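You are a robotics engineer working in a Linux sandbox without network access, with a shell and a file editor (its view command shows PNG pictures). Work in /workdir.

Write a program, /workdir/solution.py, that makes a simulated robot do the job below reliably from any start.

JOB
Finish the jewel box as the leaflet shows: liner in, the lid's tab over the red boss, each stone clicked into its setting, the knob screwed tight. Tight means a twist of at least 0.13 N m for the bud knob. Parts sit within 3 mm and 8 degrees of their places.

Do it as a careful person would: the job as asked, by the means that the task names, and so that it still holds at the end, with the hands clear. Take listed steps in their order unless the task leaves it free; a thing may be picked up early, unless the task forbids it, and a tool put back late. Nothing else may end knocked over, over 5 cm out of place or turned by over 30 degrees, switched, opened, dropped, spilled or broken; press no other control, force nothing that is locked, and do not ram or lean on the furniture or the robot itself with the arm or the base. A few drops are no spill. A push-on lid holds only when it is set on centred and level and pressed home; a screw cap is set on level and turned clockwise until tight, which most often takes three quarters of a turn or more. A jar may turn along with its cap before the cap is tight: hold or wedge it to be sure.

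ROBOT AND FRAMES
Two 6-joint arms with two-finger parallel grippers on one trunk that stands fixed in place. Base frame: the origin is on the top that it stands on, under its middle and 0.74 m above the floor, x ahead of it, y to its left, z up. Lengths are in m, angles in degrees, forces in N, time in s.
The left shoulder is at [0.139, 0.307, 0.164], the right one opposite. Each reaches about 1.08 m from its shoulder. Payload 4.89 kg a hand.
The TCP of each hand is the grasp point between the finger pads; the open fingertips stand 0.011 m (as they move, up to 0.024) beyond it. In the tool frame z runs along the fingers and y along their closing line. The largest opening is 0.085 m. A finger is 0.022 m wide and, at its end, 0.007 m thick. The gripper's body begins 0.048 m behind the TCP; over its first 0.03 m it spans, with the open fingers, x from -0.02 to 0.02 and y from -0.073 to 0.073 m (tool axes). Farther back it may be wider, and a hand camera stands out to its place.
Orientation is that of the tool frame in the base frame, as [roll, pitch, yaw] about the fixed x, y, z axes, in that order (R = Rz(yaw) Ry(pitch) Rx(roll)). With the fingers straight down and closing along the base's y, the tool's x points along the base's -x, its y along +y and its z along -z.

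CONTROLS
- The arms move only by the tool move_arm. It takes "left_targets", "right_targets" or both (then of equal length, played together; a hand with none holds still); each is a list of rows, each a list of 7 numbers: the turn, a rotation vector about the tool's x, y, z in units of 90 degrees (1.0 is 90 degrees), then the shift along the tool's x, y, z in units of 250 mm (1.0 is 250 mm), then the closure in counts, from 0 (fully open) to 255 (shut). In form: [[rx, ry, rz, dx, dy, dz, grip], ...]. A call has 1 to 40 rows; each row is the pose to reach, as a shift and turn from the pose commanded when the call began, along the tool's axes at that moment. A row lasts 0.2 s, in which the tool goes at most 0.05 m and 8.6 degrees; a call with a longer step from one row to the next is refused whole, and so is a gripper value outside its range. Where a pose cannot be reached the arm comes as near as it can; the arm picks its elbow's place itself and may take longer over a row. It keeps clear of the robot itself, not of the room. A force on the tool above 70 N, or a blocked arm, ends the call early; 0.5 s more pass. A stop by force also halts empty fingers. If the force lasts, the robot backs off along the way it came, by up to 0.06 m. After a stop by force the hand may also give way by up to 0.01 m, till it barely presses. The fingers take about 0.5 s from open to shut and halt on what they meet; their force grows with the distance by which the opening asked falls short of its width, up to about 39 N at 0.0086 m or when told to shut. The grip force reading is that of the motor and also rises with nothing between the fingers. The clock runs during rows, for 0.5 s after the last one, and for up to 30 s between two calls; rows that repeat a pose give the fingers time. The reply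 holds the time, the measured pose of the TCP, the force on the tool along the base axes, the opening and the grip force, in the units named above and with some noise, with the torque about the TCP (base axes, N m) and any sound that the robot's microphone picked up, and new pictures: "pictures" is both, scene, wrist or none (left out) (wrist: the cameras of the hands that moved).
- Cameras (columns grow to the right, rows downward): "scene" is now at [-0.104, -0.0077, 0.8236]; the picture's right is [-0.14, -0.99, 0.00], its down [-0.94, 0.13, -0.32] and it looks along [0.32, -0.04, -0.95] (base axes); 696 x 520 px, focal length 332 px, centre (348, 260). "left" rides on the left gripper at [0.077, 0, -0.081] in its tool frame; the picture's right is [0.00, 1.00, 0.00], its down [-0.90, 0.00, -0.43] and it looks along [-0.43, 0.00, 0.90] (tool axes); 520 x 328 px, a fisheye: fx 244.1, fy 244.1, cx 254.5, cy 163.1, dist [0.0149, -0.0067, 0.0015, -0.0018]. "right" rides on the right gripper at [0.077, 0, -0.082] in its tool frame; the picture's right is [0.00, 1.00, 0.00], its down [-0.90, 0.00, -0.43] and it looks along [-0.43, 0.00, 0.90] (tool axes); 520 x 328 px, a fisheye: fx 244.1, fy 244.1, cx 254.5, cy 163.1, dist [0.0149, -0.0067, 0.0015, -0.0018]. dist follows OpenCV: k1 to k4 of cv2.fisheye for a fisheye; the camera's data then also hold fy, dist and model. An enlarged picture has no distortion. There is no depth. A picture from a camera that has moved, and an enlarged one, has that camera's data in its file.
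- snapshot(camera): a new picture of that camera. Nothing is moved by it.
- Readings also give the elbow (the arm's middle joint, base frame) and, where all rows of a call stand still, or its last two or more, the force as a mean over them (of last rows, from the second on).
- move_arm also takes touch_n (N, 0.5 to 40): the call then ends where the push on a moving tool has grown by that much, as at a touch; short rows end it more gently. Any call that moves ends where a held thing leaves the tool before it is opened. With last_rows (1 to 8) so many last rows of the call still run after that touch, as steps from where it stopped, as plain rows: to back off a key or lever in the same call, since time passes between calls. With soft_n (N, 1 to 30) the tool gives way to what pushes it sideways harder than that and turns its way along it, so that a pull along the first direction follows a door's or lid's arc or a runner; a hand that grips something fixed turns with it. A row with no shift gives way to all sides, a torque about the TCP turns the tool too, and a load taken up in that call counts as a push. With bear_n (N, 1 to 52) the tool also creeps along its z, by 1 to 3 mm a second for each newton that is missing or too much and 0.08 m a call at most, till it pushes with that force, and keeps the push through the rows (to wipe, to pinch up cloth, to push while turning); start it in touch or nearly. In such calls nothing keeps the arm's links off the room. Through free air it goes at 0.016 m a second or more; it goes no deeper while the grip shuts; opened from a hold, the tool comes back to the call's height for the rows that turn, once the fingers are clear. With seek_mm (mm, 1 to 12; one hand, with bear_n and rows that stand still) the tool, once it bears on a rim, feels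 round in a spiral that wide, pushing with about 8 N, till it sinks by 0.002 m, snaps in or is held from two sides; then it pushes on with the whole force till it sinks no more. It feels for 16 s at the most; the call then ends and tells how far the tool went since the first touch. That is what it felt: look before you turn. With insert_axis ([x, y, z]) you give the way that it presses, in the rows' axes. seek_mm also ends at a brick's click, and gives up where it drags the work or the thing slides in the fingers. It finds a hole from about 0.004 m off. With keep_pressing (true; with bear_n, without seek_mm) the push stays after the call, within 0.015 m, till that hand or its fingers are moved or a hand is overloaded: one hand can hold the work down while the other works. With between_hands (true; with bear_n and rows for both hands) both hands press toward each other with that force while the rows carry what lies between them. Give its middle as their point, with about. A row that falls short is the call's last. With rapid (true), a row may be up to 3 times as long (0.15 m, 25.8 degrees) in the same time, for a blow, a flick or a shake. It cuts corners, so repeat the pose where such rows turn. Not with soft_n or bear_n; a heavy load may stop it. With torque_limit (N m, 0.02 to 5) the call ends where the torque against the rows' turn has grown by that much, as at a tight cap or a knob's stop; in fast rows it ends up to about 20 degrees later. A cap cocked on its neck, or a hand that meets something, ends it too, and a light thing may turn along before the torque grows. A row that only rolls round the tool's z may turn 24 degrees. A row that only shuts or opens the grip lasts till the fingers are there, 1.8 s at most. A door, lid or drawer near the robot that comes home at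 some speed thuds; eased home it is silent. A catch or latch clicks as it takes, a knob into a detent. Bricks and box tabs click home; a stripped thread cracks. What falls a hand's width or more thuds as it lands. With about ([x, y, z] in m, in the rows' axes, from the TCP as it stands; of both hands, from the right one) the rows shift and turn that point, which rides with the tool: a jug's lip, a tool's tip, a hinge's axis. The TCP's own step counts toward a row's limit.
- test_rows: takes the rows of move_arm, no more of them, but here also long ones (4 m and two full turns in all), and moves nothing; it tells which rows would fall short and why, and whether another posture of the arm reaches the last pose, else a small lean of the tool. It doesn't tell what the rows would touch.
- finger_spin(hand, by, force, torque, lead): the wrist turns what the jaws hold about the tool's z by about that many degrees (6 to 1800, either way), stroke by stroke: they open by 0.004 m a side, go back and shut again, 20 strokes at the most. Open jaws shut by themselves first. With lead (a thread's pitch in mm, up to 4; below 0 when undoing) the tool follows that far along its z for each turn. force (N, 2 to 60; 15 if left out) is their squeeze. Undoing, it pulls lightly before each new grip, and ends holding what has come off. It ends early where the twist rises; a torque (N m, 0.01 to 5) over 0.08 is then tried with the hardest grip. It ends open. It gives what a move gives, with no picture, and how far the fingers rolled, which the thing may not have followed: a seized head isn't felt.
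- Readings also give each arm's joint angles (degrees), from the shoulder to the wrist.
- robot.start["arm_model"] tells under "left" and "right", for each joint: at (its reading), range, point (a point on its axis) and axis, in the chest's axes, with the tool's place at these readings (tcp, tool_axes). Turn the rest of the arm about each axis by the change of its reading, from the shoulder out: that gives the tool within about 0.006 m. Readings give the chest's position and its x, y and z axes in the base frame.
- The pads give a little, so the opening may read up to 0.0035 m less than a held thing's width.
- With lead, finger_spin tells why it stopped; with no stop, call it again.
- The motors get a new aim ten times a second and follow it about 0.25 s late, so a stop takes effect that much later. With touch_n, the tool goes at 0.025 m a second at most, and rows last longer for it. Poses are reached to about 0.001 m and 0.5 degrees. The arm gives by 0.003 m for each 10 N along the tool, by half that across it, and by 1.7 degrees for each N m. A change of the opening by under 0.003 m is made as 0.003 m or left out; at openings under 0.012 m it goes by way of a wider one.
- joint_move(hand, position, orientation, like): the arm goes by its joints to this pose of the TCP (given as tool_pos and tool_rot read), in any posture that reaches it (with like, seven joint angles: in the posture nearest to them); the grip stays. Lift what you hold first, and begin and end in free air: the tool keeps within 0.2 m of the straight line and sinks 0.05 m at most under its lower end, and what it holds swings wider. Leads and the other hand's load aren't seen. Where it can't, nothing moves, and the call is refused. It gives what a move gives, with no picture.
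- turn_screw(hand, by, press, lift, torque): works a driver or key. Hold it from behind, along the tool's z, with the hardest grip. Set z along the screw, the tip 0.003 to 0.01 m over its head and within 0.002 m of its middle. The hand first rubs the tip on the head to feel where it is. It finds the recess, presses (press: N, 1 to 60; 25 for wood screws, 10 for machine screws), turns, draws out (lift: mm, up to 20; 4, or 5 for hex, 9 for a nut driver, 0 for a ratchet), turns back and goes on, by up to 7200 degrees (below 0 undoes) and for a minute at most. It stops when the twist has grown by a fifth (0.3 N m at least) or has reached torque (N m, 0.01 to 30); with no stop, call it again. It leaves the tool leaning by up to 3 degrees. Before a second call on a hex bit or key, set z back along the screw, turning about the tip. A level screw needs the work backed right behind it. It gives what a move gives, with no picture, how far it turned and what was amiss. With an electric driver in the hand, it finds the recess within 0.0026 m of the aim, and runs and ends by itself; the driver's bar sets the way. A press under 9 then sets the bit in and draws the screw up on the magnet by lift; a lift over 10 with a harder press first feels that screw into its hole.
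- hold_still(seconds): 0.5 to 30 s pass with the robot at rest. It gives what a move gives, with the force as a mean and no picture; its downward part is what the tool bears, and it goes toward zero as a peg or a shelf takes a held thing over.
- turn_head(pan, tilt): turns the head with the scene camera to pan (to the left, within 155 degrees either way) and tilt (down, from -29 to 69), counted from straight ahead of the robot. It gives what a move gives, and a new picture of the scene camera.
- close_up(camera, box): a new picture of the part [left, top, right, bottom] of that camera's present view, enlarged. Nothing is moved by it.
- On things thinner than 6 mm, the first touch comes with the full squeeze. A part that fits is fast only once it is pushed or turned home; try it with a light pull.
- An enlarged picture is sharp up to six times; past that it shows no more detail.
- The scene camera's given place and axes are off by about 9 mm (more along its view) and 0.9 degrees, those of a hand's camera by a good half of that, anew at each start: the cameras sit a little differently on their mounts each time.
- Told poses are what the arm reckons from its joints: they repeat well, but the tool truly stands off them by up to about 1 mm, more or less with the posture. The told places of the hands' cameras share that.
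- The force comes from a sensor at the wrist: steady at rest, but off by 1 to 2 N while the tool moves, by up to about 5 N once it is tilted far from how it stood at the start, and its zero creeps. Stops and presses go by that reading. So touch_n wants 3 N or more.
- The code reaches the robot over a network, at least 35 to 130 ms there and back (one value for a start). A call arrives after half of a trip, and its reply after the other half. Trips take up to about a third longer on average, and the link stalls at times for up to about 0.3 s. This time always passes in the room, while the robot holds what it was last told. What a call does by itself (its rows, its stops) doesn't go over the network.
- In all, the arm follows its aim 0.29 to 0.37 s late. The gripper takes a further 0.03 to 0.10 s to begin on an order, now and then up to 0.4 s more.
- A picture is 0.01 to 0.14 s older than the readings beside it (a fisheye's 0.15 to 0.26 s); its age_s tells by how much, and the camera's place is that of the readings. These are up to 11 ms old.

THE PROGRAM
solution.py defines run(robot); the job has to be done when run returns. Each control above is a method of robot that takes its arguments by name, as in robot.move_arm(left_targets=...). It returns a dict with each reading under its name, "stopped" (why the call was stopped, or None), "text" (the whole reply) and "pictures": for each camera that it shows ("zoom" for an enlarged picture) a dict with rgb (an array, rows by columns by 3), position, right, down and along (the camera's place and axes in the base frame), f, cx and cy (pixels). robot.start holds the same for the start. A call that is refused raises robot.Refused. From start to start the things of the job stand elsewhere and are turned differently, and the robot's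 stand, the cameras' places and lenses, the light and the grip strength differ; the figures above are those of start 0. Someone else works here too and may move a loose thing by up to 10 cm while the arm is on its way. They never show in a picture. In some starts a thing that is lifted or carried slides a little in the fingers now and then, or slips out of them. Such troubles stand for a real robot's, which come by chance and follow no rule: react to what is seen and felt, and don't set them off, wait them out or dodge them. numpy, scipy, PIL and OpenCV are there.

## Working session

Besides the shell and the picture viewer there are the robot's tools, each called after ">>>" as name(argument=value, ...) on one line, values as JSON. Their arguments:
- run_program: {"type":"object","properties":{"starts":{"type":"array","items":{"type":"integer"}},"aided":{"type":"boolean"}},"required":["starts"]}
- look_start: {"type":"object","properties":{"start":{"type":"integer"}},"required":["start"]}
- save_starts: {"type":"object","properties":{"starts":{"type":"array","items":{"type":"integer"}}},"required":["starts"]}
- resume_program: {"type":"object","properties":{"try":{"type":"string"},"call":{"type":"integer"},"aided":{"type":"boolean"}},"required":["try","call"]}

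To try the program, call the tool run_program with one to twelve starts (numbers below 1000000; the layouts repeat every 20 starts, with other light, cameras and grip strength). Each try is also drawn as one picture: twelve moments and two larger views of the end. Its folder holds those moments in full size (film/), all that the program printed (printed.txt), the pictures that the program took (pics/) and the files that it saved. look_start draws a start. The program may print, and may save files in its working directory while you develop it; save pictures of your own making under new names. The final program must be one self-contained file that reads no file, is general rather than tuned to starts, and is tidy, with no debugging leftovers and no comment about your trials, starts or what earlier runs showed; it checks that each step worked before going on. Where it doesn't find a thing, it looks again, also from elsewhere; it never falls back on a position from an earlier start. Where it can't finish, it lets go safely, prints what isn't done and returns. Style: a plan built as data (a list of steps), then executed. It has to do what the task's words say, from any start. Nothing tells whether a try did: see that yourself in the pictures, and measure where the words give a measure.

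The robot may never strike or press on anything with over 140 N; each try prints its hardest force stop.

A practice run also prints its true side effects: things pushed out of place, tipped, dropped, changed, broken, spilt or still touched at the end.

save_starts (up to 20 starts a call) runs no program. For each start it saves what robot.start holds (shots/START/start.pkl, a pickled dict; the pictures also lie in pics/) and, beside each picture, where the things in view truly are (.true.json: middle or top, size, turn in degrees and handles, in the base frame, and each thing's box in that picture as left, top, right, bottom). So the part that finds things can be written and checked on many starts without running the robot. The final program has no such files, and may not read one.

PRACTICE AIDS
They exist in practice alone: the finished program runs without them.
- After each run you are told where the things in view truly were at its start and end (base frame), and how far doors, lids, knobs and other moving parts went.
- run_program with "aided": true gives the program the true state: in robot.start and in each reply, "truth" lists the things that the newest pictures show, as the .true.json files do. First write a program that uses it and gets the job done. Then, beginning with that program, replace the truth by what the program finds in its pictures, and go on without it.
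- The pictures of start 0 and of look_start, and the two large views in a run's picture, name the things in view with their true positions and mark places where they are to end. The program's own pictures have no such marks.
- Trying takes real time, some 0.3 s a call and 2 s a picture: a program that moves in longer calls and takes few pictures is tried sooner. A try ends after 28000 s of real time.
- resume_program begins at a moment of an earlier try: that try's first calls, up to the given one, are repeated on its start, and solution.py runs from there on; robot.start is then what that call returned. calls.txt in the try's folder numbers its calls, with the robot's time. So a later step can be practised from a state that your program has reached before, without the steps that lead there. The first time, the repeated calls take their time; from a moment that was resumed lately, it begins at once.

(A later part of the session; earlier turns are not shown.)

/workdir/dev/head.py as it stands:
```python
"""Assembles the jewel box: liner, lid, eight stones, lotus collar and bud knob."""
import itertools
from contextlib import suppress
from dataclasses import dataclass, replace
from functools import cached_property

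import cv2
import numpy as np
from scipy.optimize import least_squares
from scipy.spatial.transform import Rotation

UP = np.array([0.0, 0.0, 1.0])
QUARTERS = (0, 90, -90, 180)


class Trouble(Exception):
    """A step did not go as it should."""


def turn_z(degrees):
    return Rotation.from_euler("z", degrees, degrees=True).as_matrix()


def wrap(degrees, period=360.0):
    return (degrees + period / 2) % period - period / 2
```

>>> run_program(starts=[12,14,16,18], aided=true)

```text
start 12: the program ran to its end; ended at 430 s after 362 calls; force stops 0; side effects: none; picture: runs/025_start12/film.png
truly, at the start (base frame, m): velvet liner middle [0.241, -0.221, 0.013], turned 87.0 degrees; jewel box lid middle [0.056, -0.252, 0.02], turned 87.0 degrees; lotus collar middle [0.088, 0.094, 0.004], turned 52.0 degrees; square turquoise stone middle [0.242, -0.003, 0.007], turned 68.0 degrees; square turquoise stone middle [0.026, 0.075, 0.007], turned 73.0 degrees; square turquoise stone middle [0.165, 0.107, 0.007], turned 120.0 degrees; square turquoise stone middle [0.253, 0.298, 0.007], turned 147.0 degrees; round coral stone middle [0.247, 0.18, 0.008], turned 101.0 degrees; round coral stone middle [0.035, 0.141, 0.008], turned 134.0 degrees; round lapis stone middle [0.154, 0.158, 0.008], turned 101.0 degrees; round lapis stone middle [0.159, 0.277, 0.008], turned 135.0 degrees; bud knob middle [0.066, 0.193, 0.014], turned 116.0 degrees
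truly, at the end (base frame, m): velvet liner middle [0.138, -0.012, 0.017], turned 90.0 degrees; jewel box lid middle [0.167, -0.22, 0.02], turned 90.0 degrees; lotus collar middle [0.088, 0.094, 0.004], turned 52.0 degrees; square turquoise stone middle [0.242, -0.003, 0.007], turned 68.0 degrees; square turquoise stone middle [0.026, 0.075, 0.007], turned 73.0 degrees; square turquoise stone middle [0.165, 0.107, 0.007], turned 120.0 degrees; square turquoise stone middle [0.253, 0.298, 0.007], turned 147.0 degrees; round coral stone middle [0.247, 0.18, 0.008], turned 101.0 degrees; round coral stone middle [0.035, 0.141, 0.008], turned 134.0 degrees; round lapis stone middle [0.154, 0.158, 0.008], turned 101.0 degrees; round lapis stone middle [0.159, 0.277, 0.008], turned 135.0 degrees; bud knob middle [0.066, 0.193, 0.014], turned 116.0 degrees
#77 t87.3 lid: the lid did not go home
#131 t161.2 lid: the lid is not where it was
#183 t228.8 lid: the lid is not where it was
#294 t334.0 lid: no lid is to be seen
#306 t353.5 lid: the box is not where it was
#358 t420.9 lid: the lid is not where it was
#358 t420.9 Stopped: the lid could not be fitted. Not done: lid, turquoise stone, turquoise stone, turquoise stone, turquoise stone, coral stone, coral stone, lapis stone, lapis stone, lotus collar, bud knob
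calls 362 time 430.1 cpu 10

start 14: the program ran to its end; ended at 629 s after 446 calls; force stops 0; side effects: none; picture: runs/025_start14/film.png
truly, at the start (base frame, m): velvet liner middle [0.219, -0.169, 0.013], turned 61.0 degrees; jewel box lid middle [0.016, -0.152, 0.02], turned 120.0 degrees; lotus collar middle [0.054, 0.193, 0.004], turned 65.0 degrees; square turquoise stone middle [0.237, 0.152, 0.007], turned 84.0 degrees; square turquoise stone middle [0.117, 0.211, 0.007], turned 136.0 degrees; square turquoise stone middle [0.005, 0.138, 0.007], turned 147.0 degrees; square turquoise stone middle [0.142, 0.267, 0.007], turned 148.0 degrees; round coral stone middle [0.113, 0.159, 0.008], turned 98.0 degrees; round coral stone middle [0.273, 0.34, 0.008], turned 133.0 degrees; round lapis stone middle [0.171, 0.339, 0.008], turned 110.0 degrees; round lapis stone middle [0.115, 0.324, 0.008], turned 98.0 degrees; bud knob middle [-0.022, 0.315, 0.014], turned 52.0 degrees; jewel box middle [0.131, 0.05, 0.02], turned 90.0 degrees
truly, at the end (base frame, m): jewel box lid middle [0.139, 0.05, 0.054], turned 90.0 degrees; lotus collar middle [0.132, 0.05, 0.061], turned 73.0 degrees; square turquoise stone middle [0.086, 0.004, 0.052], turned 90.0 degrees; square turquoise stone middle [0.086, 0.094, 0.052], turned -180.0 degrees; square turquoise stone middle [0.176, 0.095, 0.052], turned 180.0 degrees; square turquoise stone middle [0.176, 0.005, 0.052], turned -180.0 degrees; round coral stone middle [0.176, 0.05, 0.052], turned 171.0 degrees; round coral stone middle [0.086, 0.049, 0.052], turned 134.0 degrees; round lapis stone middle [0.131, 0.005, 0.052], turned 125.0 degrees; round lapis stone middle [0.131,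 0.095, 0.052], turned 161.0 degrees; bud knob middle [0.131, 0.05, 0.079], turned 163.0 degrees
calls 446 time 628.9 cpu 9

start 16: the program ran to its end; ended at 98 s after 84 calls; force stops 0; side effects: jb lid is still touched; picture: runs/025_start16/film.png
truly, at the start (base frame, m): velvet liner middle [0.218, -0.197, 0.013], turned 91.0 degrees; jewel box lid middle [0.039, -0.221, 0.02], turned 107.0 degrees; lotus collar middle [0.014, 0.12, 0.004], turned 83.0 degrees; square turquoise stone middle [0.075, 0.106, 0.007], turned 46.0 degrees; square turquoise stone middle [0.096, 0.06, 0.007], turned 88.0 degrees; square turquoise stone middle [0.134, 0.081, 0.007], turned 91.0 degrees; square turquoise stone middle [0.091, 0.201, 0.007], turned 147.0 degrees; round coral stone middle [0.169, 0.148, 0.008], turned 91.0 degrees; round coral stone middle [0.13, 0.133, 0.008], turned 97.0 degrees; round lapis stone middle [0.237, 0.188, 0.008], turned 123.0 degrees; round lapis stone middle [0.153, 0.329, 0.008], turned 100.0 degrees; bud knob middle [-0.007, 0.258, 0.014], turned 89.0 degrees; jewel box middle [0.131, -0.05, 0.02], turned 90.0 degrees
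truly, at the end (base frame, m): velvet liner middle [0.13, -0.051, 0.017], turned 90.0 degrees; jewel box lid middle [0.168, -0.219, 0.031], turned 97.0 degrees; lotus collar middle [0.014, 0.12, 0.004], turned 83.0 degrees; square turquoise stone middle [0.075, 0.106, 0.007], turned 46.0 degrees; square turquoise stone middle [0.096, 0.06, 0.007], turned 88.0 degrees; square turquoise stone middle [0.134, 0.081, 0.007], turned 91.0 degrees; square turquoise stone middle [0.091, 0.201, 0.007], turned 147.0 degrees; round coral stone middle [0.169, 0.148, 0.008], turned 91.0 degrees; round coral stone middle [0.13, 0.133, 0.008], turned 97.0 degrees; round lapis stone middle [0.237, 0.188, 0.008], turned 123.0 degrees; bud knob middle [-0.007, 0.258, 0.014], turned 89.0 degrees; jewel box middle [0.131, -0.05, 0.02], turned 90.0 degrees; leaflet middle [-0.193, -0.028, 0.133], turned 95.0 degrees
#72 t89.6 lid: the lid slipped out of the fingers
#74 t91.8 lid: the lid slipped out of the fingers
#76 t92.9 lid: the lid slipped out of the fingers
#78 t94.3 lid: the lid slipped out of the fingers
#80 t95.4 lid: the lid slipped out of the fingers
#82 t96.5 lid: the lid slipped out of the fingers
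#82 t96.5 Stopped: the lid could not be fitted. Not done: lid, turquoise stone, turquoise stone, turquoise stone, turquoise stone, coral stone, coral stone, lapis stone, lapis stone, lotus collar, bud knob
calls 84 time 97.7 cpu 3

start 18: the program ran to its end; ended at 629 s after 436 calls; force stops 0; side effects: none; picture: runs/025_start18/film.png
truly, at the start (base frame, m): velvet liner middle [0.217, -0.182, 0.013], turned 88.0 degrees; jewel box lid middle [0.005, -0.187, 0.02], turned 128.0 degrees; lotus collar middle [0.086, 0.299, 0.004], turned 83.0 degrees; square turquoise stone middle [0.077, 0.165, 0.007], turned 102.0 degrees; square turquoise stone middle [0.25, 0.18, 0.007], turned 124.0 degrees; square turquoise stone middle [0.168, 0.193, 0.007], turned 88.0 degrees; square turquoise stone middle [0.272, 0.281, 0.007], turned 108.0 degrees; round coral stone middle [0.244, 0.237, 0.008], turned 56.0 degrees; round coral stone middle [0.01, 0.202, 0.008], turned 85.0 degrees; round lapis stone middle [0.294, 0.327, 0.008], turned 61.0 degrees; round lapis stone middle [0.197, 0.363, 0.008], turned 93.0 degrees; bud knob middle [-0.066, 0.232, 0.014], turned 111.0 degrees
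truly, at the end (base frame, m): jewel box lid middle [0.138, 0.05, 0.054], turned 90.0 degrees; lotus collar middle [0.131, 0.05, 0.061], turned 157.0 degrees; square turquoise stone middle [0.175, 0.095, 0.052], turned 90.0 degrees; square turquoise stone middle [0.085, 0.005, 0.052], turned -90.0 degrees; square turquoise stone middle [0.085, 0.095, 0.052], turned 90.0 degrees; square turquoise stone middle [0.175, 0.005, 0.052], turned 91.0 degrees; round coral stone middle [0.085, 0.05, 0.052], turned 56.0 degrees; round coral stone middle [0.175, 0.05, 0.052], turned 84.0 degrees; round lapis stone middle [0.13, 0.005, 0.052], turned 61.0 degrees; round lapis stone middle [0.13, 0.095, 0.052], turned 93.0 degrees; bud knob middle [0.13, 0.05, 0.079], turned 104.0 degrees
#129 t156.4 turquoise stone: the turquoise stone slipped out of the fingers
calls 436 time 628.5 cpu 9
```

```bash
cd /workdir && ls dev runs | head -80 && cat dev/build.sh && wc -l dev/{head,cam,shapes,vis,geo,arm,bench,shim}.py && cat dev/bench.py
```

```text
dev:
arm.py
bench.py
build.sh
cal0.py
cal1.py
cam.py
data.py
e1.py
e2.py
e3.py
e4.py
e5.py
e6.py
e7.py
evprobe.py
geo.py
head.py
kin.py
lib0.py
lib1.py
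mkprobe.py
mont.py
old
p1.py
p2.py
rep.py
shapes.py
shim.py
t_cal.py
t_cal2.py
t_cal3.py
t_col.py
t_edge.py
t_feat.py
t_fit.py
t_geo.py
t_p1.py
t_shape.py
t_show.py
t_show2.py
t_spot.py
t_tab.py
t_x.py
tri.py
vis.py

runs:
002_start1
003_start0
004_start0
004_start1
004_start2
004_start3
005_start0
006_start0
007_start1
008_start1
009_start1
010_start1
011_start1
012_start1
013_start1
014_start1
015_start0
015_start1
016_start1
017_start10
017_start11
017_start2
017_start3
017_start4
017_start5
017_start6
017_start7
017_start8
017_start9
018_start2
018_start4
018_start6
#!/bin/bash
# build.sh [dev]
cd /workdir/dev
cat head.py cam.py shapes.py vis.py geo.py arm.py bench.py > ../solution.py
[ "$1" = dev ] && cat shim.py >> ../solution.py
python3 -c "import ast;ast.parse(open('/workdir/solution.py').read())" && wc -l ../solution.py
   27 dev/head.py
  112 dev/cam.py
   86 dev/shapes.py
  141 dev/vis.py
  121 dev/geo.py
  162 dev/arm.py
  360 dev/bench.py
   78 dev/shim.py
 1087 total

# ---------------------------------------------------------------- the work

@dataclass(frozen=True)
class Step:
    kind: Kind
    seat: tuple         # where the part's underside ends up, in the frame of the box or, once that is on, of the lid
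    entry: float        # how far above its seat it meets the rim or the stud
    press: float        # N
    turn: float = 0.0
    clicks: bool = False
    thread: float = 0.0     # how far it is screwed down from there

    def target(self, host):
        return Thing(self.kind, np.array(self.seat), turn_z(self.turn)).carried_by(host)


TWIST = 0.21        # N m for the knob; it has to hold 0.13
MAKESHIFT = 100     # the least cost of a grip that only serves to bring a part out into the open


def grasp_poses(part):
    """Ways to grip the part, and their costs."""
    kind, poses, costs = part.kind, [], []
    slants = [(0, 0)] + [(lean, np.sign(lean) * shift) for lean in (14, -14, 25, -25) for shift in (0.005, 0, -0.005)]
    for turn, (lean, shift) in itertools.product(range(-180, 180, 15), slants):
        askew = abs(wrap(turn, kind.repeats)) if kind in (TURQUOISE, LINER) else 0
        if kind is LINER and askew:
            continue
        pose = np.array([0.0, 0.0, 0.0, turn + (part.yaw if kind.repeats else 0), lean])
        tips = max(kind.tips, 0.0015 + (0.011 * np.sign(lean) - shift) * np.sin(np.radians(lean)))
        pose[:3] = part.at + tips * UP - tool_axes(pose) @ [shift, 0, tip_reach(kind.grip)]
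        poses.append(pose)
        costs.append((MAKESHIFT + abs(lean) + askew + 4000 * (tips - kind.tips) if lean or askew else 0)
                     + (abs(turn) / 2 if kind is LID else 0))
    return np.array(poses), np.array(costs)


def poses_to_put(load, target, turns):
    """Poses of the tool that bring its load onto the target, turned by each of these angles."""
    poses = []
    for turn in turns:
        axes = target.turned(turn).axes @ load.axes.T
        _, lean, yaw = Rotation.from_matrix(axes).as_euler("xyz", degrees=True)
        poses.append(np.r_[target.at - axes @ load.at, yaw, lean])
    return np.array(poses)


def apart(one, other):
    return np.linalg.norm(one.at - other.at)


class Bench:
    """What lies on the table, and the work on it. One arm works while the other is parked."""

    def __init__(self, robot):
        self.robot = robot
        self.arms = [Arm(robot, "left"), Arm(robot, "right")]
        self.arm = None         # the arm at work
        self.scene_fix = None
        self.host = None        # the box and, once that is on, the lid
        self.loose = []
        self.mistaken = []      # what the scene camera seemed to show, but a hand camera did not find
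        self.done = []

    def things(self, apart_from=None):
        on_lid = [step.target(self.host) for step in self.done if not step.kind.large]
        return [thing for thing in [self.host, *on_lid, *self.loose] if thing and thing is not apart_from]

    # -- getting about

    def use(self, arm, scene_views=()):
        if arm is not self.arm:
            if self.arm:
                self.arm.park()
            self.arm = arm
            if arm:
                arm.unpark()
        if arm and (arm.fix is None or scene_views):
            self.scene_fix = arm.calibrate(list(scene_views)).get("scene", self.scene_fix)

    def go_above(self, poses, costs, height, opening=None, things=None, wanted=0.015):
        """Takes a hand to this height above the best of the poses, and gives that pose's index."""
        things = self.things() if things is None else things
        load, options = self.arm and self.arm.load, []
        for arm in [self.arm] if load else self.arms:
            balls = hand_balls(load.kind.grip if load else opening, load)
            gaps = np.min([room(arm.hand, raised(poses, share * height), balls, things) for share in (0, 0.5, 1)], axis=0)
            yaws = unwound(arm.hand, np.vstack([arm.aim, poses]))[:, 3]
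            effort = np.abs(yaws[1:] - yaws[0]) / 15 if arm is self.arm else 30
            totals = costs + effort + 60 * np.maximum(1 - gaps / wanted, 0)
            options += [(totals[index], index, arm) for index in np.flatnonzero(gaps > 0)]
        for _, index, arm in sorted(options, key=lambda option: option[0])[:40]:
            self.use(arm)
            if arm.travel(raised(poses[index], height), self.things(), opening, then=poses[index]):
                return index
        raise Trouble("no hand can get there")

    # -- finding things

    def note(self, views, doubted=()):
        """Adds the things on the table that these views show to those known."""
        kinds = {step.kind for step in PLAN[len(self.done):]} | (set() if self.host else {BOX})
        seen = [thing for view in views for kind in kinds for thing in spot(view, kind)
                if not any(other.kind is kind and apart(other, thing) < 0.01 for other in doubted)]
        for thing in sorted(seen, key=lambda thing: (-thing.kind.half, -thing.clarity)):
            if all(known.gap(thing.at) > thing.kind.half / 2 and not (known.kind is thing.kind and known.kind.large)
                   for known in self.things()):
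                if thing.kind is BOX:
                    self.host = thing
                else:
                    self.loose.append(thing)

    def survey(self):
        """Finds the things anew in enlarged pictures of the scene camera, with both arms out of its sight."""
        self.use(None)
        whole, pictures = View("scene", self.robot.start["pictures"]["scene"]), []
        for ys in ((-0.05, 0.46), (-0.46, 0.05)):
            corners = whole.pixel(np.array(list(itertools.product((-0.14, 0.38), ys, [0]))))
            box = np.clip([corners.min(axis=0), corners.max(axis=0)], 0, whole.size).astype(int).ravel()
            pictures.append(self.robot.close_up(camera="scene", box=box.tolist())["pictures"]["zoom"])
        if self.scene_fix is None:
            self.use(self.arms[0], [View("scene", picture) for picture in pictures])
        views = [View("scene", picture, self.scene_fix) for picture in pictures]
        if self.host:
            seen = [thing for view in views for thing in spot(view, self.host.kind, self.host.at[2])]
            if seen and min(apart(thing, self.host) for thing in seen) > 0.012:
                self.move_host(min(seen, key=lambda thing: apart(thing, self.host)))
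        self.loose = []
        self.note(views, self.mistaken)

    def search(self, found):
        """Looks over the table with the hand cameras until `found` gives something."""
        for y, x in itertools.product((0.0, 0.14, 0.28, -0.14, -0.28), (0.1, 0.22, -0.03)):
            if found():
                break
            poses = np.array([(x + 0.05 * np.cos(np.radians(around)), y + 0.05 * np.sin(np.radians(around)), 0.15,
                               around + turn, 0) for around in range(0, 360, 30) for turn in (0, 180)])
            with suppress(Trouble):
                self.go_above(poses, 0, 0, 0.085)
                self.note([self.arm.look(WIDE)])
        return found()

    def move_host(self, seen):
        self.host = seen.turned(90 * round(wrap(self.host.yaw - seen.yaw) / 90))

    def look_over_host(self, turns=QUARTERS, ahead=-0.033):
        yaws = self.host.yaw + np.array(turns)
        poses = np.array([[*(self.host.at[:2] + turn_z(yaw)[:2, 0] * ahead), 0.125, yaw, 0] for yaw in yaws])
        self.go_above(poses, np.abs(wrap(yaws)) / 6, 0, 0.085)
        return self.arm.look()

    def measure_host(self):
        """Measures the box or the lid with the camera right over it, where no side wall blurs the outline."""
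        for _ in range(3):
            view, before = self.look_over_host(), self.host
            seen = max([fit(view, before), *spot(view, before.kind, before.at[2])], key=lambda thing: thing.clarity)
            if seen.clarity < 0.25:
                break
            self.move_host(seen)
            if apart(seen, before) < 0.008:
                return view
        raise Trouble(f"the {self.host.kind.name} is not where it was")

    def find_boss(self):
        """Turns the box's frame so that its x points to the red boss."""
        *visible, hidden = sorted(QUARTERS, key=lambda turn: abs(wrap(self.host.yaw + turn)))
        showing = (turn for turn in visible
                   if shows_boss(self.look_over_host([turn], ahead=0.03), self.host.turned(turn)) > 0)
        self.host = self.host.turned(next(showing, hidden))

    def choose(self, kind, attempt):
        def candidates():
            return sorted((thing for thing in self.loose if thing.kind is kind), key=lambda thing: -thing.clarity)

        if not candidates():
            self.survey()
        if not self.search(candidates):
            raise Trouble(f"no {kind.name} is to be seen")
        return candidates()[attempt % len(candidates())]

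    # -- handling parts

    def measure_part(self, part):
        """Finds the part again in a picture of the hand that hovers over it."""
        view = self.arm.look()
        self.loose.remove(part)
        seen = fit(view, part, reach=0.003)
        for other in sorted(spot(view, part.kind, part.at[2]), key=lambda thing: apart(thing, part))[:1]:
            if seen.clarity < 0.4 or apart(other, part) < part.kind.half and other.clarity > seen.clarity:
                seen = other
        if seen.clarity < 0.4:
            self.mistaken.append(part)
            raise Trouble(f"the {part.kind.name} is not where it was")
        self.loose = [thing for thing in self.loose if apart(thing, seen) > 0.012] + [seen]
        return seen

    def pick(self, part):
        """Grips the part; tells whether it is held the way that it can be fitted."""
        kind, seen_at = part.kind, None
        for _ in range(5):
            poses, costs = grasp_poses(part)
            best = self.go_above(poses, costs, 0.07 if kind.large else 0.04, kind.grip + 0.014, self.things(part))
            if seen_at is not None and np.linalg.norm(self.arm.aim[:3] - seen_at) < 0.006:
                break
            part, seen_at = self.measure_part(part), self.arm.aim[:3]
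        arm = self.arm
        if not arm.lower(poses[best]):
            raise Trouble(f"the fingers met something beside the {kind.name}")
        arm.grip(0)
        if abs(arm.read("width") - kind.grip) > 0.004:
            raise Trouble(f"the fingers did not get the {kind.name}")
        self.loose.remove(part)
        arm.load = part.seen_from(arm.tool)
        arm.load = fit(arm.look(), arm.held).seen_from(arm.tool)
        return costs[best] < MAKESHIFT

    def set_down(self):
        """Puts the load on a free place in the open, and lets go."""
        arm, half = self.arm, self.arm.load.kind.half
        spots = np.array(list(itertools.product(np.arange(0.1, 0.3 - 1.4 * half, 0.02), np.arange(-0.26, 0.25, 0.02), [0])))
        spots = spots[np.min([thing.gap(spots) for thing in self.things()], axis=0) > half + 0.01]
        held, turns = arm.held, np.arange(0, 360, 45)
        poses = np.vstack([poses_to_put(arm.load, replace(held, at=spot), turns) for spot in spots])
        best = self.go_above(poses, 50 * np.linalg.norm(poses[:, :2] - arm.aim[:2], axis=1), 0.03, wanted=0.03)
        arm.lower(poses[best], raised(poses[best], -0.015))
        self.loose.append(Thing(held.kind, arm.held.at * [1, 1, 0], turn_z(arm.held.yaw), 1.0))
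        arm.let_go()
        arm.rise()

    def check_load(self, view):
        held = self.arm.held
        seen = fit(view, held)
        if apart(seen, held) > 0.0012 or seen.clarity < 0.5 * held.clarity:
            raise Trouble(f"the {held.kind.name} slid in the fingers")
        self.arm.load = seen.seen_from(self.arm.tool)

    def go_over_seat(self, step):
        """Takes the load above its seat, and gives the pose of the tool in which it is seated."""
        if step.kind.repeats:
            turns = np.arange(0, 360, step.kind.repeats)
        else:
            turns = np.array(QUARTERS) + self.arm.held.yaw - self.arm.pose[3]
        poses = poses_to_put(self.arm.load, step.target(self.host), turns)
        return poses[self.go_above(poses, 0, step.entry + 0.02, things=[])]

    def put_in(self, step):
        arm = self.arm
        if step.kind.large:
            self.go_over_seat(step)
            self.check_load(arm.look())
        else:
            self.check_load(self.measure_host())
        seated = self.go_over_seat(step)
        arm.heard = ""
        arm.lower(raised(seated, -0.003), touch=3)
        if not self.press_home(step, seated[2]):
            raise Trouble(f"the {step.kind.name} did not go home")
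        if step.thread:
            self.screw_down(seated[2] - step.thread)
            self.tighten()
        arm.let_go()
        arm.rise()

    def press_home(self, step, height):
        """Presses the load until it is down at this height of the TCP and, if it is to, has clicked."""
        arm = self.arm
        if not -0.004 < arm.pose[2] - height < step.entry + 0.003:
            return False
        proud = arm.press(step.press) - height
        if proud > 0.002 and not arm.heard:
            proud = arm.press(step.press, seek_mm=3) - height
        if step.clicks and not arm.heard:
            arm.press(2.4 * step.press)
        return bool(arm.heard) if step.clicks else abs(proud) < 0.002

    def screw_down(self, height):
        """Spins the load down its thread until it seats, which has to be at this height of the TCP."""
        arm = self.arm
        load, arm.load = arm.load, None
        if not any(arm.spin(1800) for _ in range(4)) or arm.pose[2] > height + 0.002:
            any(arm.spin(-1800) for _ in range(4))
            arm.grip(0)
            arm.load = load
            raise Trouble(f"the {load.kind.name} did not run down its thread")

    def tighten(self):
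        """Takes the knob anew and twists it tight. The push keeps the box from turning along."""
        arm = self.arm
        arm.move(np.r_[arm.aim[:3] + 0.002 * UP, 45, 0])
        arm.stay(3)
        slack = arm.read("moment")[2]
        arm.grip(0)
        gripped = arm.aim
        for turn in range(2, 60, 2):
            arm.send(np.array([np.r_[arm.aim[:3], gripped[3] - turn, 0]] * 3), bear_n=15)
            if arm.read("moment")[2] - slack > TWIST:
                return arm.ease_off(15)
        arm.ease_off(15)
        raise Trouble("the knob does not come tight")

    def free_hand(self):
        arm = self.arm
        if arm and arm.load and arm.read("width") > 0.003:
            self.set_down()
        elif arm:
            arm.let_go()

    def attempt(self, step, number):
        if number or not self.host:
            self.free_hand()
            self.survey()
            if step.kind.large:
                if not self.search(lambda: self.host):
                    raise Trouble("the box is not to be seen")
                self.measure_host()
                self.find_boss()
        if not self.pick(self.choose(step.kind, number)):
            self.set_down()
            if not self.pick(self.loose[-1]):
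                raise Trouble(f"there is no room to grip the {step.kind.name} upright")
        self.put_in(step)
        if step.kind is LID:
            self.host = step.target(self.host)
        self.done.append(step)
        with suppress(Trouble):
            self.measure_host()

    def do(self, step):
        for number in range(6):
            try:
                return self.attempt(step, number)
            except (Trouble, self.robot.Refused) as trouble:
                print(f"{step.kind.name}: {trouble}")
        raise Trouble(f"the {step.kind.name} could not be fitted")


PLAN = [
    Step(LINER, (0, 0, 0.004), entry=0.036, press=6, turn=90),
    Step(LID, (0, 0, 0.034), entry=0.007, press=15),
    *[Step(TURQUOISE, (x, y, 0.01), entry=0.004, press=20, clicks=True) for x in (0.045, -0.045) for y in (0.045, -0.045)],
    *[Step(CORAL, (x, 0, 0.01), entry=0.004, press=20, clicks=True) for x in (0.045, -0.045)],
    *[Step(LAPIS, (0, y, 0.01), entry=0.004, press=20, clicks=True) for y in (0.045, -0.045)],
    Step(COLLAR, (0, 0, 0.023), entry=0.017, press=6),
    Step(KNOB, (0, 0, 0.0366), entry=0.004, press=4, thread=0.0056),
]


def run(robot):
    bench = Bench(robot)
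    try:
        for arm in reversed(bench.arms):
            arm.park()
        for step in PLAN:
            bench.do(step)
    except (Trouble, robot.Refused) as trouble:
        print(f"Stopped: {trouble}. Not done:", ", ".join(step.kind.name for step in PLAN[len(bench.done):]))
    with suppress(Trouble, robot.Refused):
        bench.free_hand()
        bench.use(None)
```

```bash
cd /workdir && cat dev/arm.py dev/shim.py
```

```text
# ---------------------------------------------------------------- one arm

NEAR, WIDE = [130, 10, 380, 260], [110, 0, 400, 240]    # parts of a hand camera's picture
# Poses of the right hand from which the table is seen from four sides and two heights.
CALIBRATION = np.array([(0.21, 0.10, 0.11, 110, 0), (0.15, 0.10, 0.19, 200, 0),
                        (0.15, 0.18, 0.11, 290, 0), (0.21, 0.18, 0.19, 380, 0)])


class Arm:
    def __init__(self, robot, hand):
        self.robot, self.hand, self.reply = robot, hand, robot.start
        self.aim = self.pose    # the pose last commanded; rows count from it
        self.opening = 0.085    # as asked of the fingers
        self.load = None        # the held thing, in the tool frame
        self.heard = ""
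        self.mount = None       # the camera's told place in the tool frame
        self.fix = None         # how the camera truly sits there

    def read(self, name):
        return self.reply[f"{self.hand}_{name}"]

    @property
    def tool(self):
        axes = Rotation.from_euler("xyz", self.read("tool_rot"), degrees=True).as_matrix()
        return Thing(None, np.array(self.read("tool_pos")), axes)

    @property
    def pose(self):
        _, lean, yaw = self.read("tool_rot")
        return np.r_[self.read("tool_pos"), yaw, lean]

    @property
    def held(self):
        return self.load.carried_by(self.tool)

    def rows(self, poses):
        """The argument of move_arm that takes this hand through the poses."""
        axes = tool_axes(self.aim)
        turns = Rotation.from_matrix(axes.T @ tool_axes(poses)).as_rotvec(degrees=True) / 90
        for before, turn in zip(turns, turns[1:]):
            if before @ turn < -1:  # past half a turn, keep counting the same way round
                turn *= 1 - 4 / np.linalg.norm(turn)
        closure = np.interp(self.opening, [0, 0.018, 0.032, 0.052, 0.0852], [255, 200, 160, 100, 0]).round()
        rows = np.c_[turns, (poses[:, :3] - self.aim[:3]) @ axes / 0.25, np.full(len(poses), closure)]
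        return {f"{self.hand}_targets": rows.tolist()}

    def send(self, poses, **options):
        """Runs these poses as rows and tells whether the hand got to the last one."""
        self.reply = self.robot.move_arm(**self.rows(poses), **options)
        self.heard += self.reply.get("heard", "")
        arrived = not self.reply["stopped"] and np.linalg.norm((self.pose - poses[-1])[:3]) < 0.005
        self.aim = poses[-1] if arrived else self.pose
        if self.load and self.read("width") < self.load.kind.grip - 0.004:
            raise Trouble(f"the {self.load.kind.name} slipped out of the fingers")
        return arrived

    def stay(self, rows=2, **options):
        self.send(np.array([self.aim] * rows), **options)

    def move(self, *corners):
        poses = trace(unwound(self.hand, [self.aim, *corners]))
        for first in range(0, len(poses), 20):
            if not self.send(poses[first:first + 20]):
                raise Trouble(f"the {self.hand} hand was stopped on its way")

    def lower(self, *corners, touch=4):
        """Feels its way down along these corners and tells whether it met nothing."""
        return self.send(trace(unwound(self.hand, [self.aim, *corners]), 0.005), touch_n=touch)

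    def press(self, force, **options):
        """Pushes down with this force, and gives the height of the TCP while it does."""
        self.stay(5, bear_n=force, **options)
        self.ease_off(force)
        return self.aim[2]

    def ease_off(self, force):
        """Takes a push back, so that the hand does not sink when it opens."""
        pressed = self.pose
        self.aim = raised(pressed, -0.0003 * force)
        self.move(pressed)

    def grip(self, opening):
        self.opening = opening
        self.stay()

    def spin(self, by):
        """Turns what the fingers hold along its thread, and tells whether the twist rose."""
        self.reply = self.robot.finger_spin(hand=self.hand, by=by, force=20, torque=0.06, lead=np.sign(by) * 1.0)
        self.aim, self.opening = self.pose, self.read("width")
        return bool(self.reply["stopped"])

    def let_go(self):
        self.load = None
        if self.opening == 0:
            self.grip(max(self.read("width"), 0.018) + 0.01)

    def rise(self):
        """Draws the hand up into free air. There a move by the joints makes the aim exact again."""
        self.move(raised(self.aim, 0.05))
        self.jump(self.aim)

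    def travel(self, goal, things, opening=None, then=None):
        """Goes to the goal by a clear way, if there is one and it can go straight on to `then`; tells if it did."""
        if opening and not self.load:
            self.opening = opening
        balls = hand_balls(self.load.kind.grip if self.load else self.opening, self.load)
        start, goal, last = unwound(self.hand, [self.aim, goal, goal if then is None else then])
        ends = room(self.hand, np.array([start, goal]), balls, []), room(self.hand, goal[None], balls, things)
        least = max(min(0.01, *ends[0], *ends[1]) - 0.002, -0.01)
        clear = (corners for corners in routes(start, goal)
                 if room(self.hand, trace(corners[1:], 0.01), balls, things).min() >= least)
        for corners in itertools.islice(clear, 3):
            poses = trace(corners + [last])
            if "every row is in reach" in self.robot.test_rows(**self.rows(poses[::-(len(poses) // 40 + 1)][::-1]))["text"]:
                self.move(*corners[1:])
                return True
        return False

    def jump(self, pose):
        """Goes to the pose by the joints."""
        joints = np.insert(solve_arm(self.hand, pose[None])[0], 2, 0)
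        self.reply = self.robot.joint_move(hand=self.hand, position=pose[:3].tolist(), like=joints.tolist(),
                                           orientation=[180, float(pose[4]), float(wrap(pose[3]))])
        self.aim = pose
        if np.linalg.norm((self.pose - pose)[:3]) > 0.005:
            self.aim = self.pose
            raise Trouble(f"the {self.hand} arm could not swing round")

    def park(self):
        """Draws the arm in and swings it round its column, out of the other arm's way."""
        if self.aim[2] < 0.15:
            self.move(raised(self.aim, 0.16 - self.aim[2]))
        for swing in (min(self.read("joint angles")[0], 10), -70, -150):
            self.jump(folded(self.hand, swing))

    def unpark(self):
        for swing in (-70, 10):
            self.jump(folded(self.hand, swing))

    def picture(self, box):
        self.stay()
        return self.robot.close_up(camera=self.hand, box=box)["pictures"]["zoom"]

    def look(self, box=NEAR):
        """A view whose place is counted from the TCP's reading, so that the two agree."""
        picture = self.picture(box)
        return View(self.hand, dict(picture, position=self.tool.point(self.mount)), self.fix)

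    def calibrate(self, other_views):
        """Finds how the hand camera sits; gives the fixes for it and for the cameras of the other views."""
        side = MIRROR[self.hand][1]
        poses, views, mounts = CALIBRATION * [1, side, 1, side, 1], [], []
        for pose in poses:
            if not self.travel(pose, [], 0.085):
                raise Trouble("the hand cannot look round the table")
            views.append(View(self.hand, self.picture(WIDE)))
            mounts.append(self.tool.local(views[-1].eye))
        fixes = calibrate(views + other_views, poses.mean(axis=0))
        self.mount, self.fix = np.mean(mounts, axis=0), fixes[self.hand]
        return fixes



# ================= development only
import pickle, time as _time, traceback
LOG = []
_K = {'square turquoise stone':TURQUOISE,'round coral stone':CORAL,'round lapis stone':LAPIS,'lotus collar':COLLAR,'bud knob':KNOB,'velvet liner':LINER,'jewel box lid':LID,'jewel box':BOX}
class _Robot:
    def __init__(s, r): s._r = r; s.start = r.start; s.Refused = r.Refused; s.n = 0; s.truth = None; s.t = 0
    def __getattr__(s, name):
        def call(**kw):
            s.n += 1
            try: rep = getattr(s._r, name)(**kw)
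            except s._r.Refused as e:
                LOG.append(f'#{s.n} {name} REFUSED {e}'); raise
            if name == 'close_up': s.truth = rep.get('truth'); LOG.append(f'#{s.n} picture'); return rep
            if name == 'test_rows':
                if 'every row' not in rep['text']: LOG.append(f"#{s.n} test {rep['text'][:200]}")
                return rep
            h = kw.get('hand') or ('left' if 'left_targets' in kw else 'right')
            known = ('stopped','text','time','pictures','truth','chest position','chest axes','head pan, tilt','stops so far')
            ex = {k: v for k, v in rep.items() if k not in known and not k.startswith(('left_','right_','stopped in')) and 'joints allow' not in k}
            opt = {k: v for k, v in kw.items() if not k.endswith('targets') and k not in ('hand','like','position','orientation')}
            s.t = rep['time']
            LOG.append(f"#{s.n} {name[:5]} {h[0]} t{rep['time']} {len(kw.get(h+'_targets',[]))} {opt or ''} {rep[h+'_tool_pos']} {rep[h+'_tool_rot']} F{rep[h+'_ft_force']} M{rep[h+'_moment'][2]} w{rep[h+'_width']} {(rep['stopped'] or '').split('): ')[-1][:70]} {ex or ''}")
            return rep
        return call
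def _fmt(x):
    if isinstance(x, Thing): return f"<{x.kind.name.split()[0]} {(x.at*1e3).round(1).tolist()} y{x.yaw:.1f} c{x.clarity:.2f}>"
    if isinstance(x, Step): return f"{x.kind.name}{x.seat}"
    if isinstance(x, np.ndarray): return str(x.round(4).tolist()) if x.size < 7 else f'[{len(x)}]'
    if isinstance(x, (list, tuple)): return ' '.join(_fmt(v) for v in x)
    return '' if isinstance(x, View) or x is None or callable(x) else str(x)
def _trace(cls, name, after=None):
    f = getattr(cls, name)
    def g(self, *a, **k):
        LOG.append(f'> {name} {_fmt(a)}')
        try: r = f(self, *a, **k)
        except Trouble as e:
            LOG.append(f'! {name}: {e}'); raise
        LOG.append(f'< {name} {_fmt(r)} {after(self) if after else ""}')
        return r
    setattr(cls, name, g)
for _n in dir(Bench):
    if not _n.startswith('_') and _n not in ('things', 'use', 'go_above', 'note', 'move_host', 'look_over_host', 'search', 'choose', 'attempt', 'go_over_seat') and callable(getattr(Bench, _n)):
        _trace(Bench, _n, {'survey': lambda b: _fmt(b.things()), 'measure_host': lambda b: _fmt(b.host), 'find_boss': lambda b: _fmt(b.host),
                           'pick': lambda b: _fmt(b.arm.load), 'check_load': lambda b: _fmt(b.arm.load)}.get(_n))
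VIEWS = []
_look = Arm.look
def _look2(self, *a):
    v = _look(self, *a)
    pic = {k: x for k, x in v.picture.items() if k != 'rgb'}
    VIEWS.append(dict(n=self.robot.n, hand=self.hand, pic=pic, fix=self.fix, tool=(self.tool.at, self.tool.axes), truth=self.robot.truth,
                      load=self.load and (self.load.kind.name, self.load.at, self.load.axes)))
    if self.load and self.robot.truth:
        for t in self.robot.truth:
            if _K.get(t['name']) is self.load.kind and np.linalg.norm(np.array(t['centre']) - self.tool.at) < 0.04:
                LOG.append(f"   truth in hand {(self.tool.local(np.array(t['centre']))*1e3).round(1)} yaw {t['yaw']} tilt {t['tilt']}")
    return v
Arm.look = _look2
_run = run
def run(robot):
    r = _Robot(robot); t0 = _time.process_time()
    global print
    import builtins
    def print(*a):
        LOG.append('PRINT ' + ' '.join(map(str, a))); builtins.print(f'#{r.n} t{r.t}', *a)
    try: _run(r)
    except Exception:
        LOG.append(traceback.format_exc()); builtins.print(traceback.format_exc()[-600:]); raise
    finally:
        open('log.txt', 'w').write('\n'.join(LOG)); pickle.dump(VIEWS, open('views.pkl', 'wb'))
        builtins.print('calls', r.n, 'time', r.t, 'cpu', round(_time.process_time() - t0))

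_send = Arm.send
def _send2(self, poses, **o):
    try: return _send(self, poses, **o)
    finally: LOG[-1] += f" e{((self.pose - poses[-1])[:3]*1e3).round(1).tolist()}"
Arm.send = _send2
```

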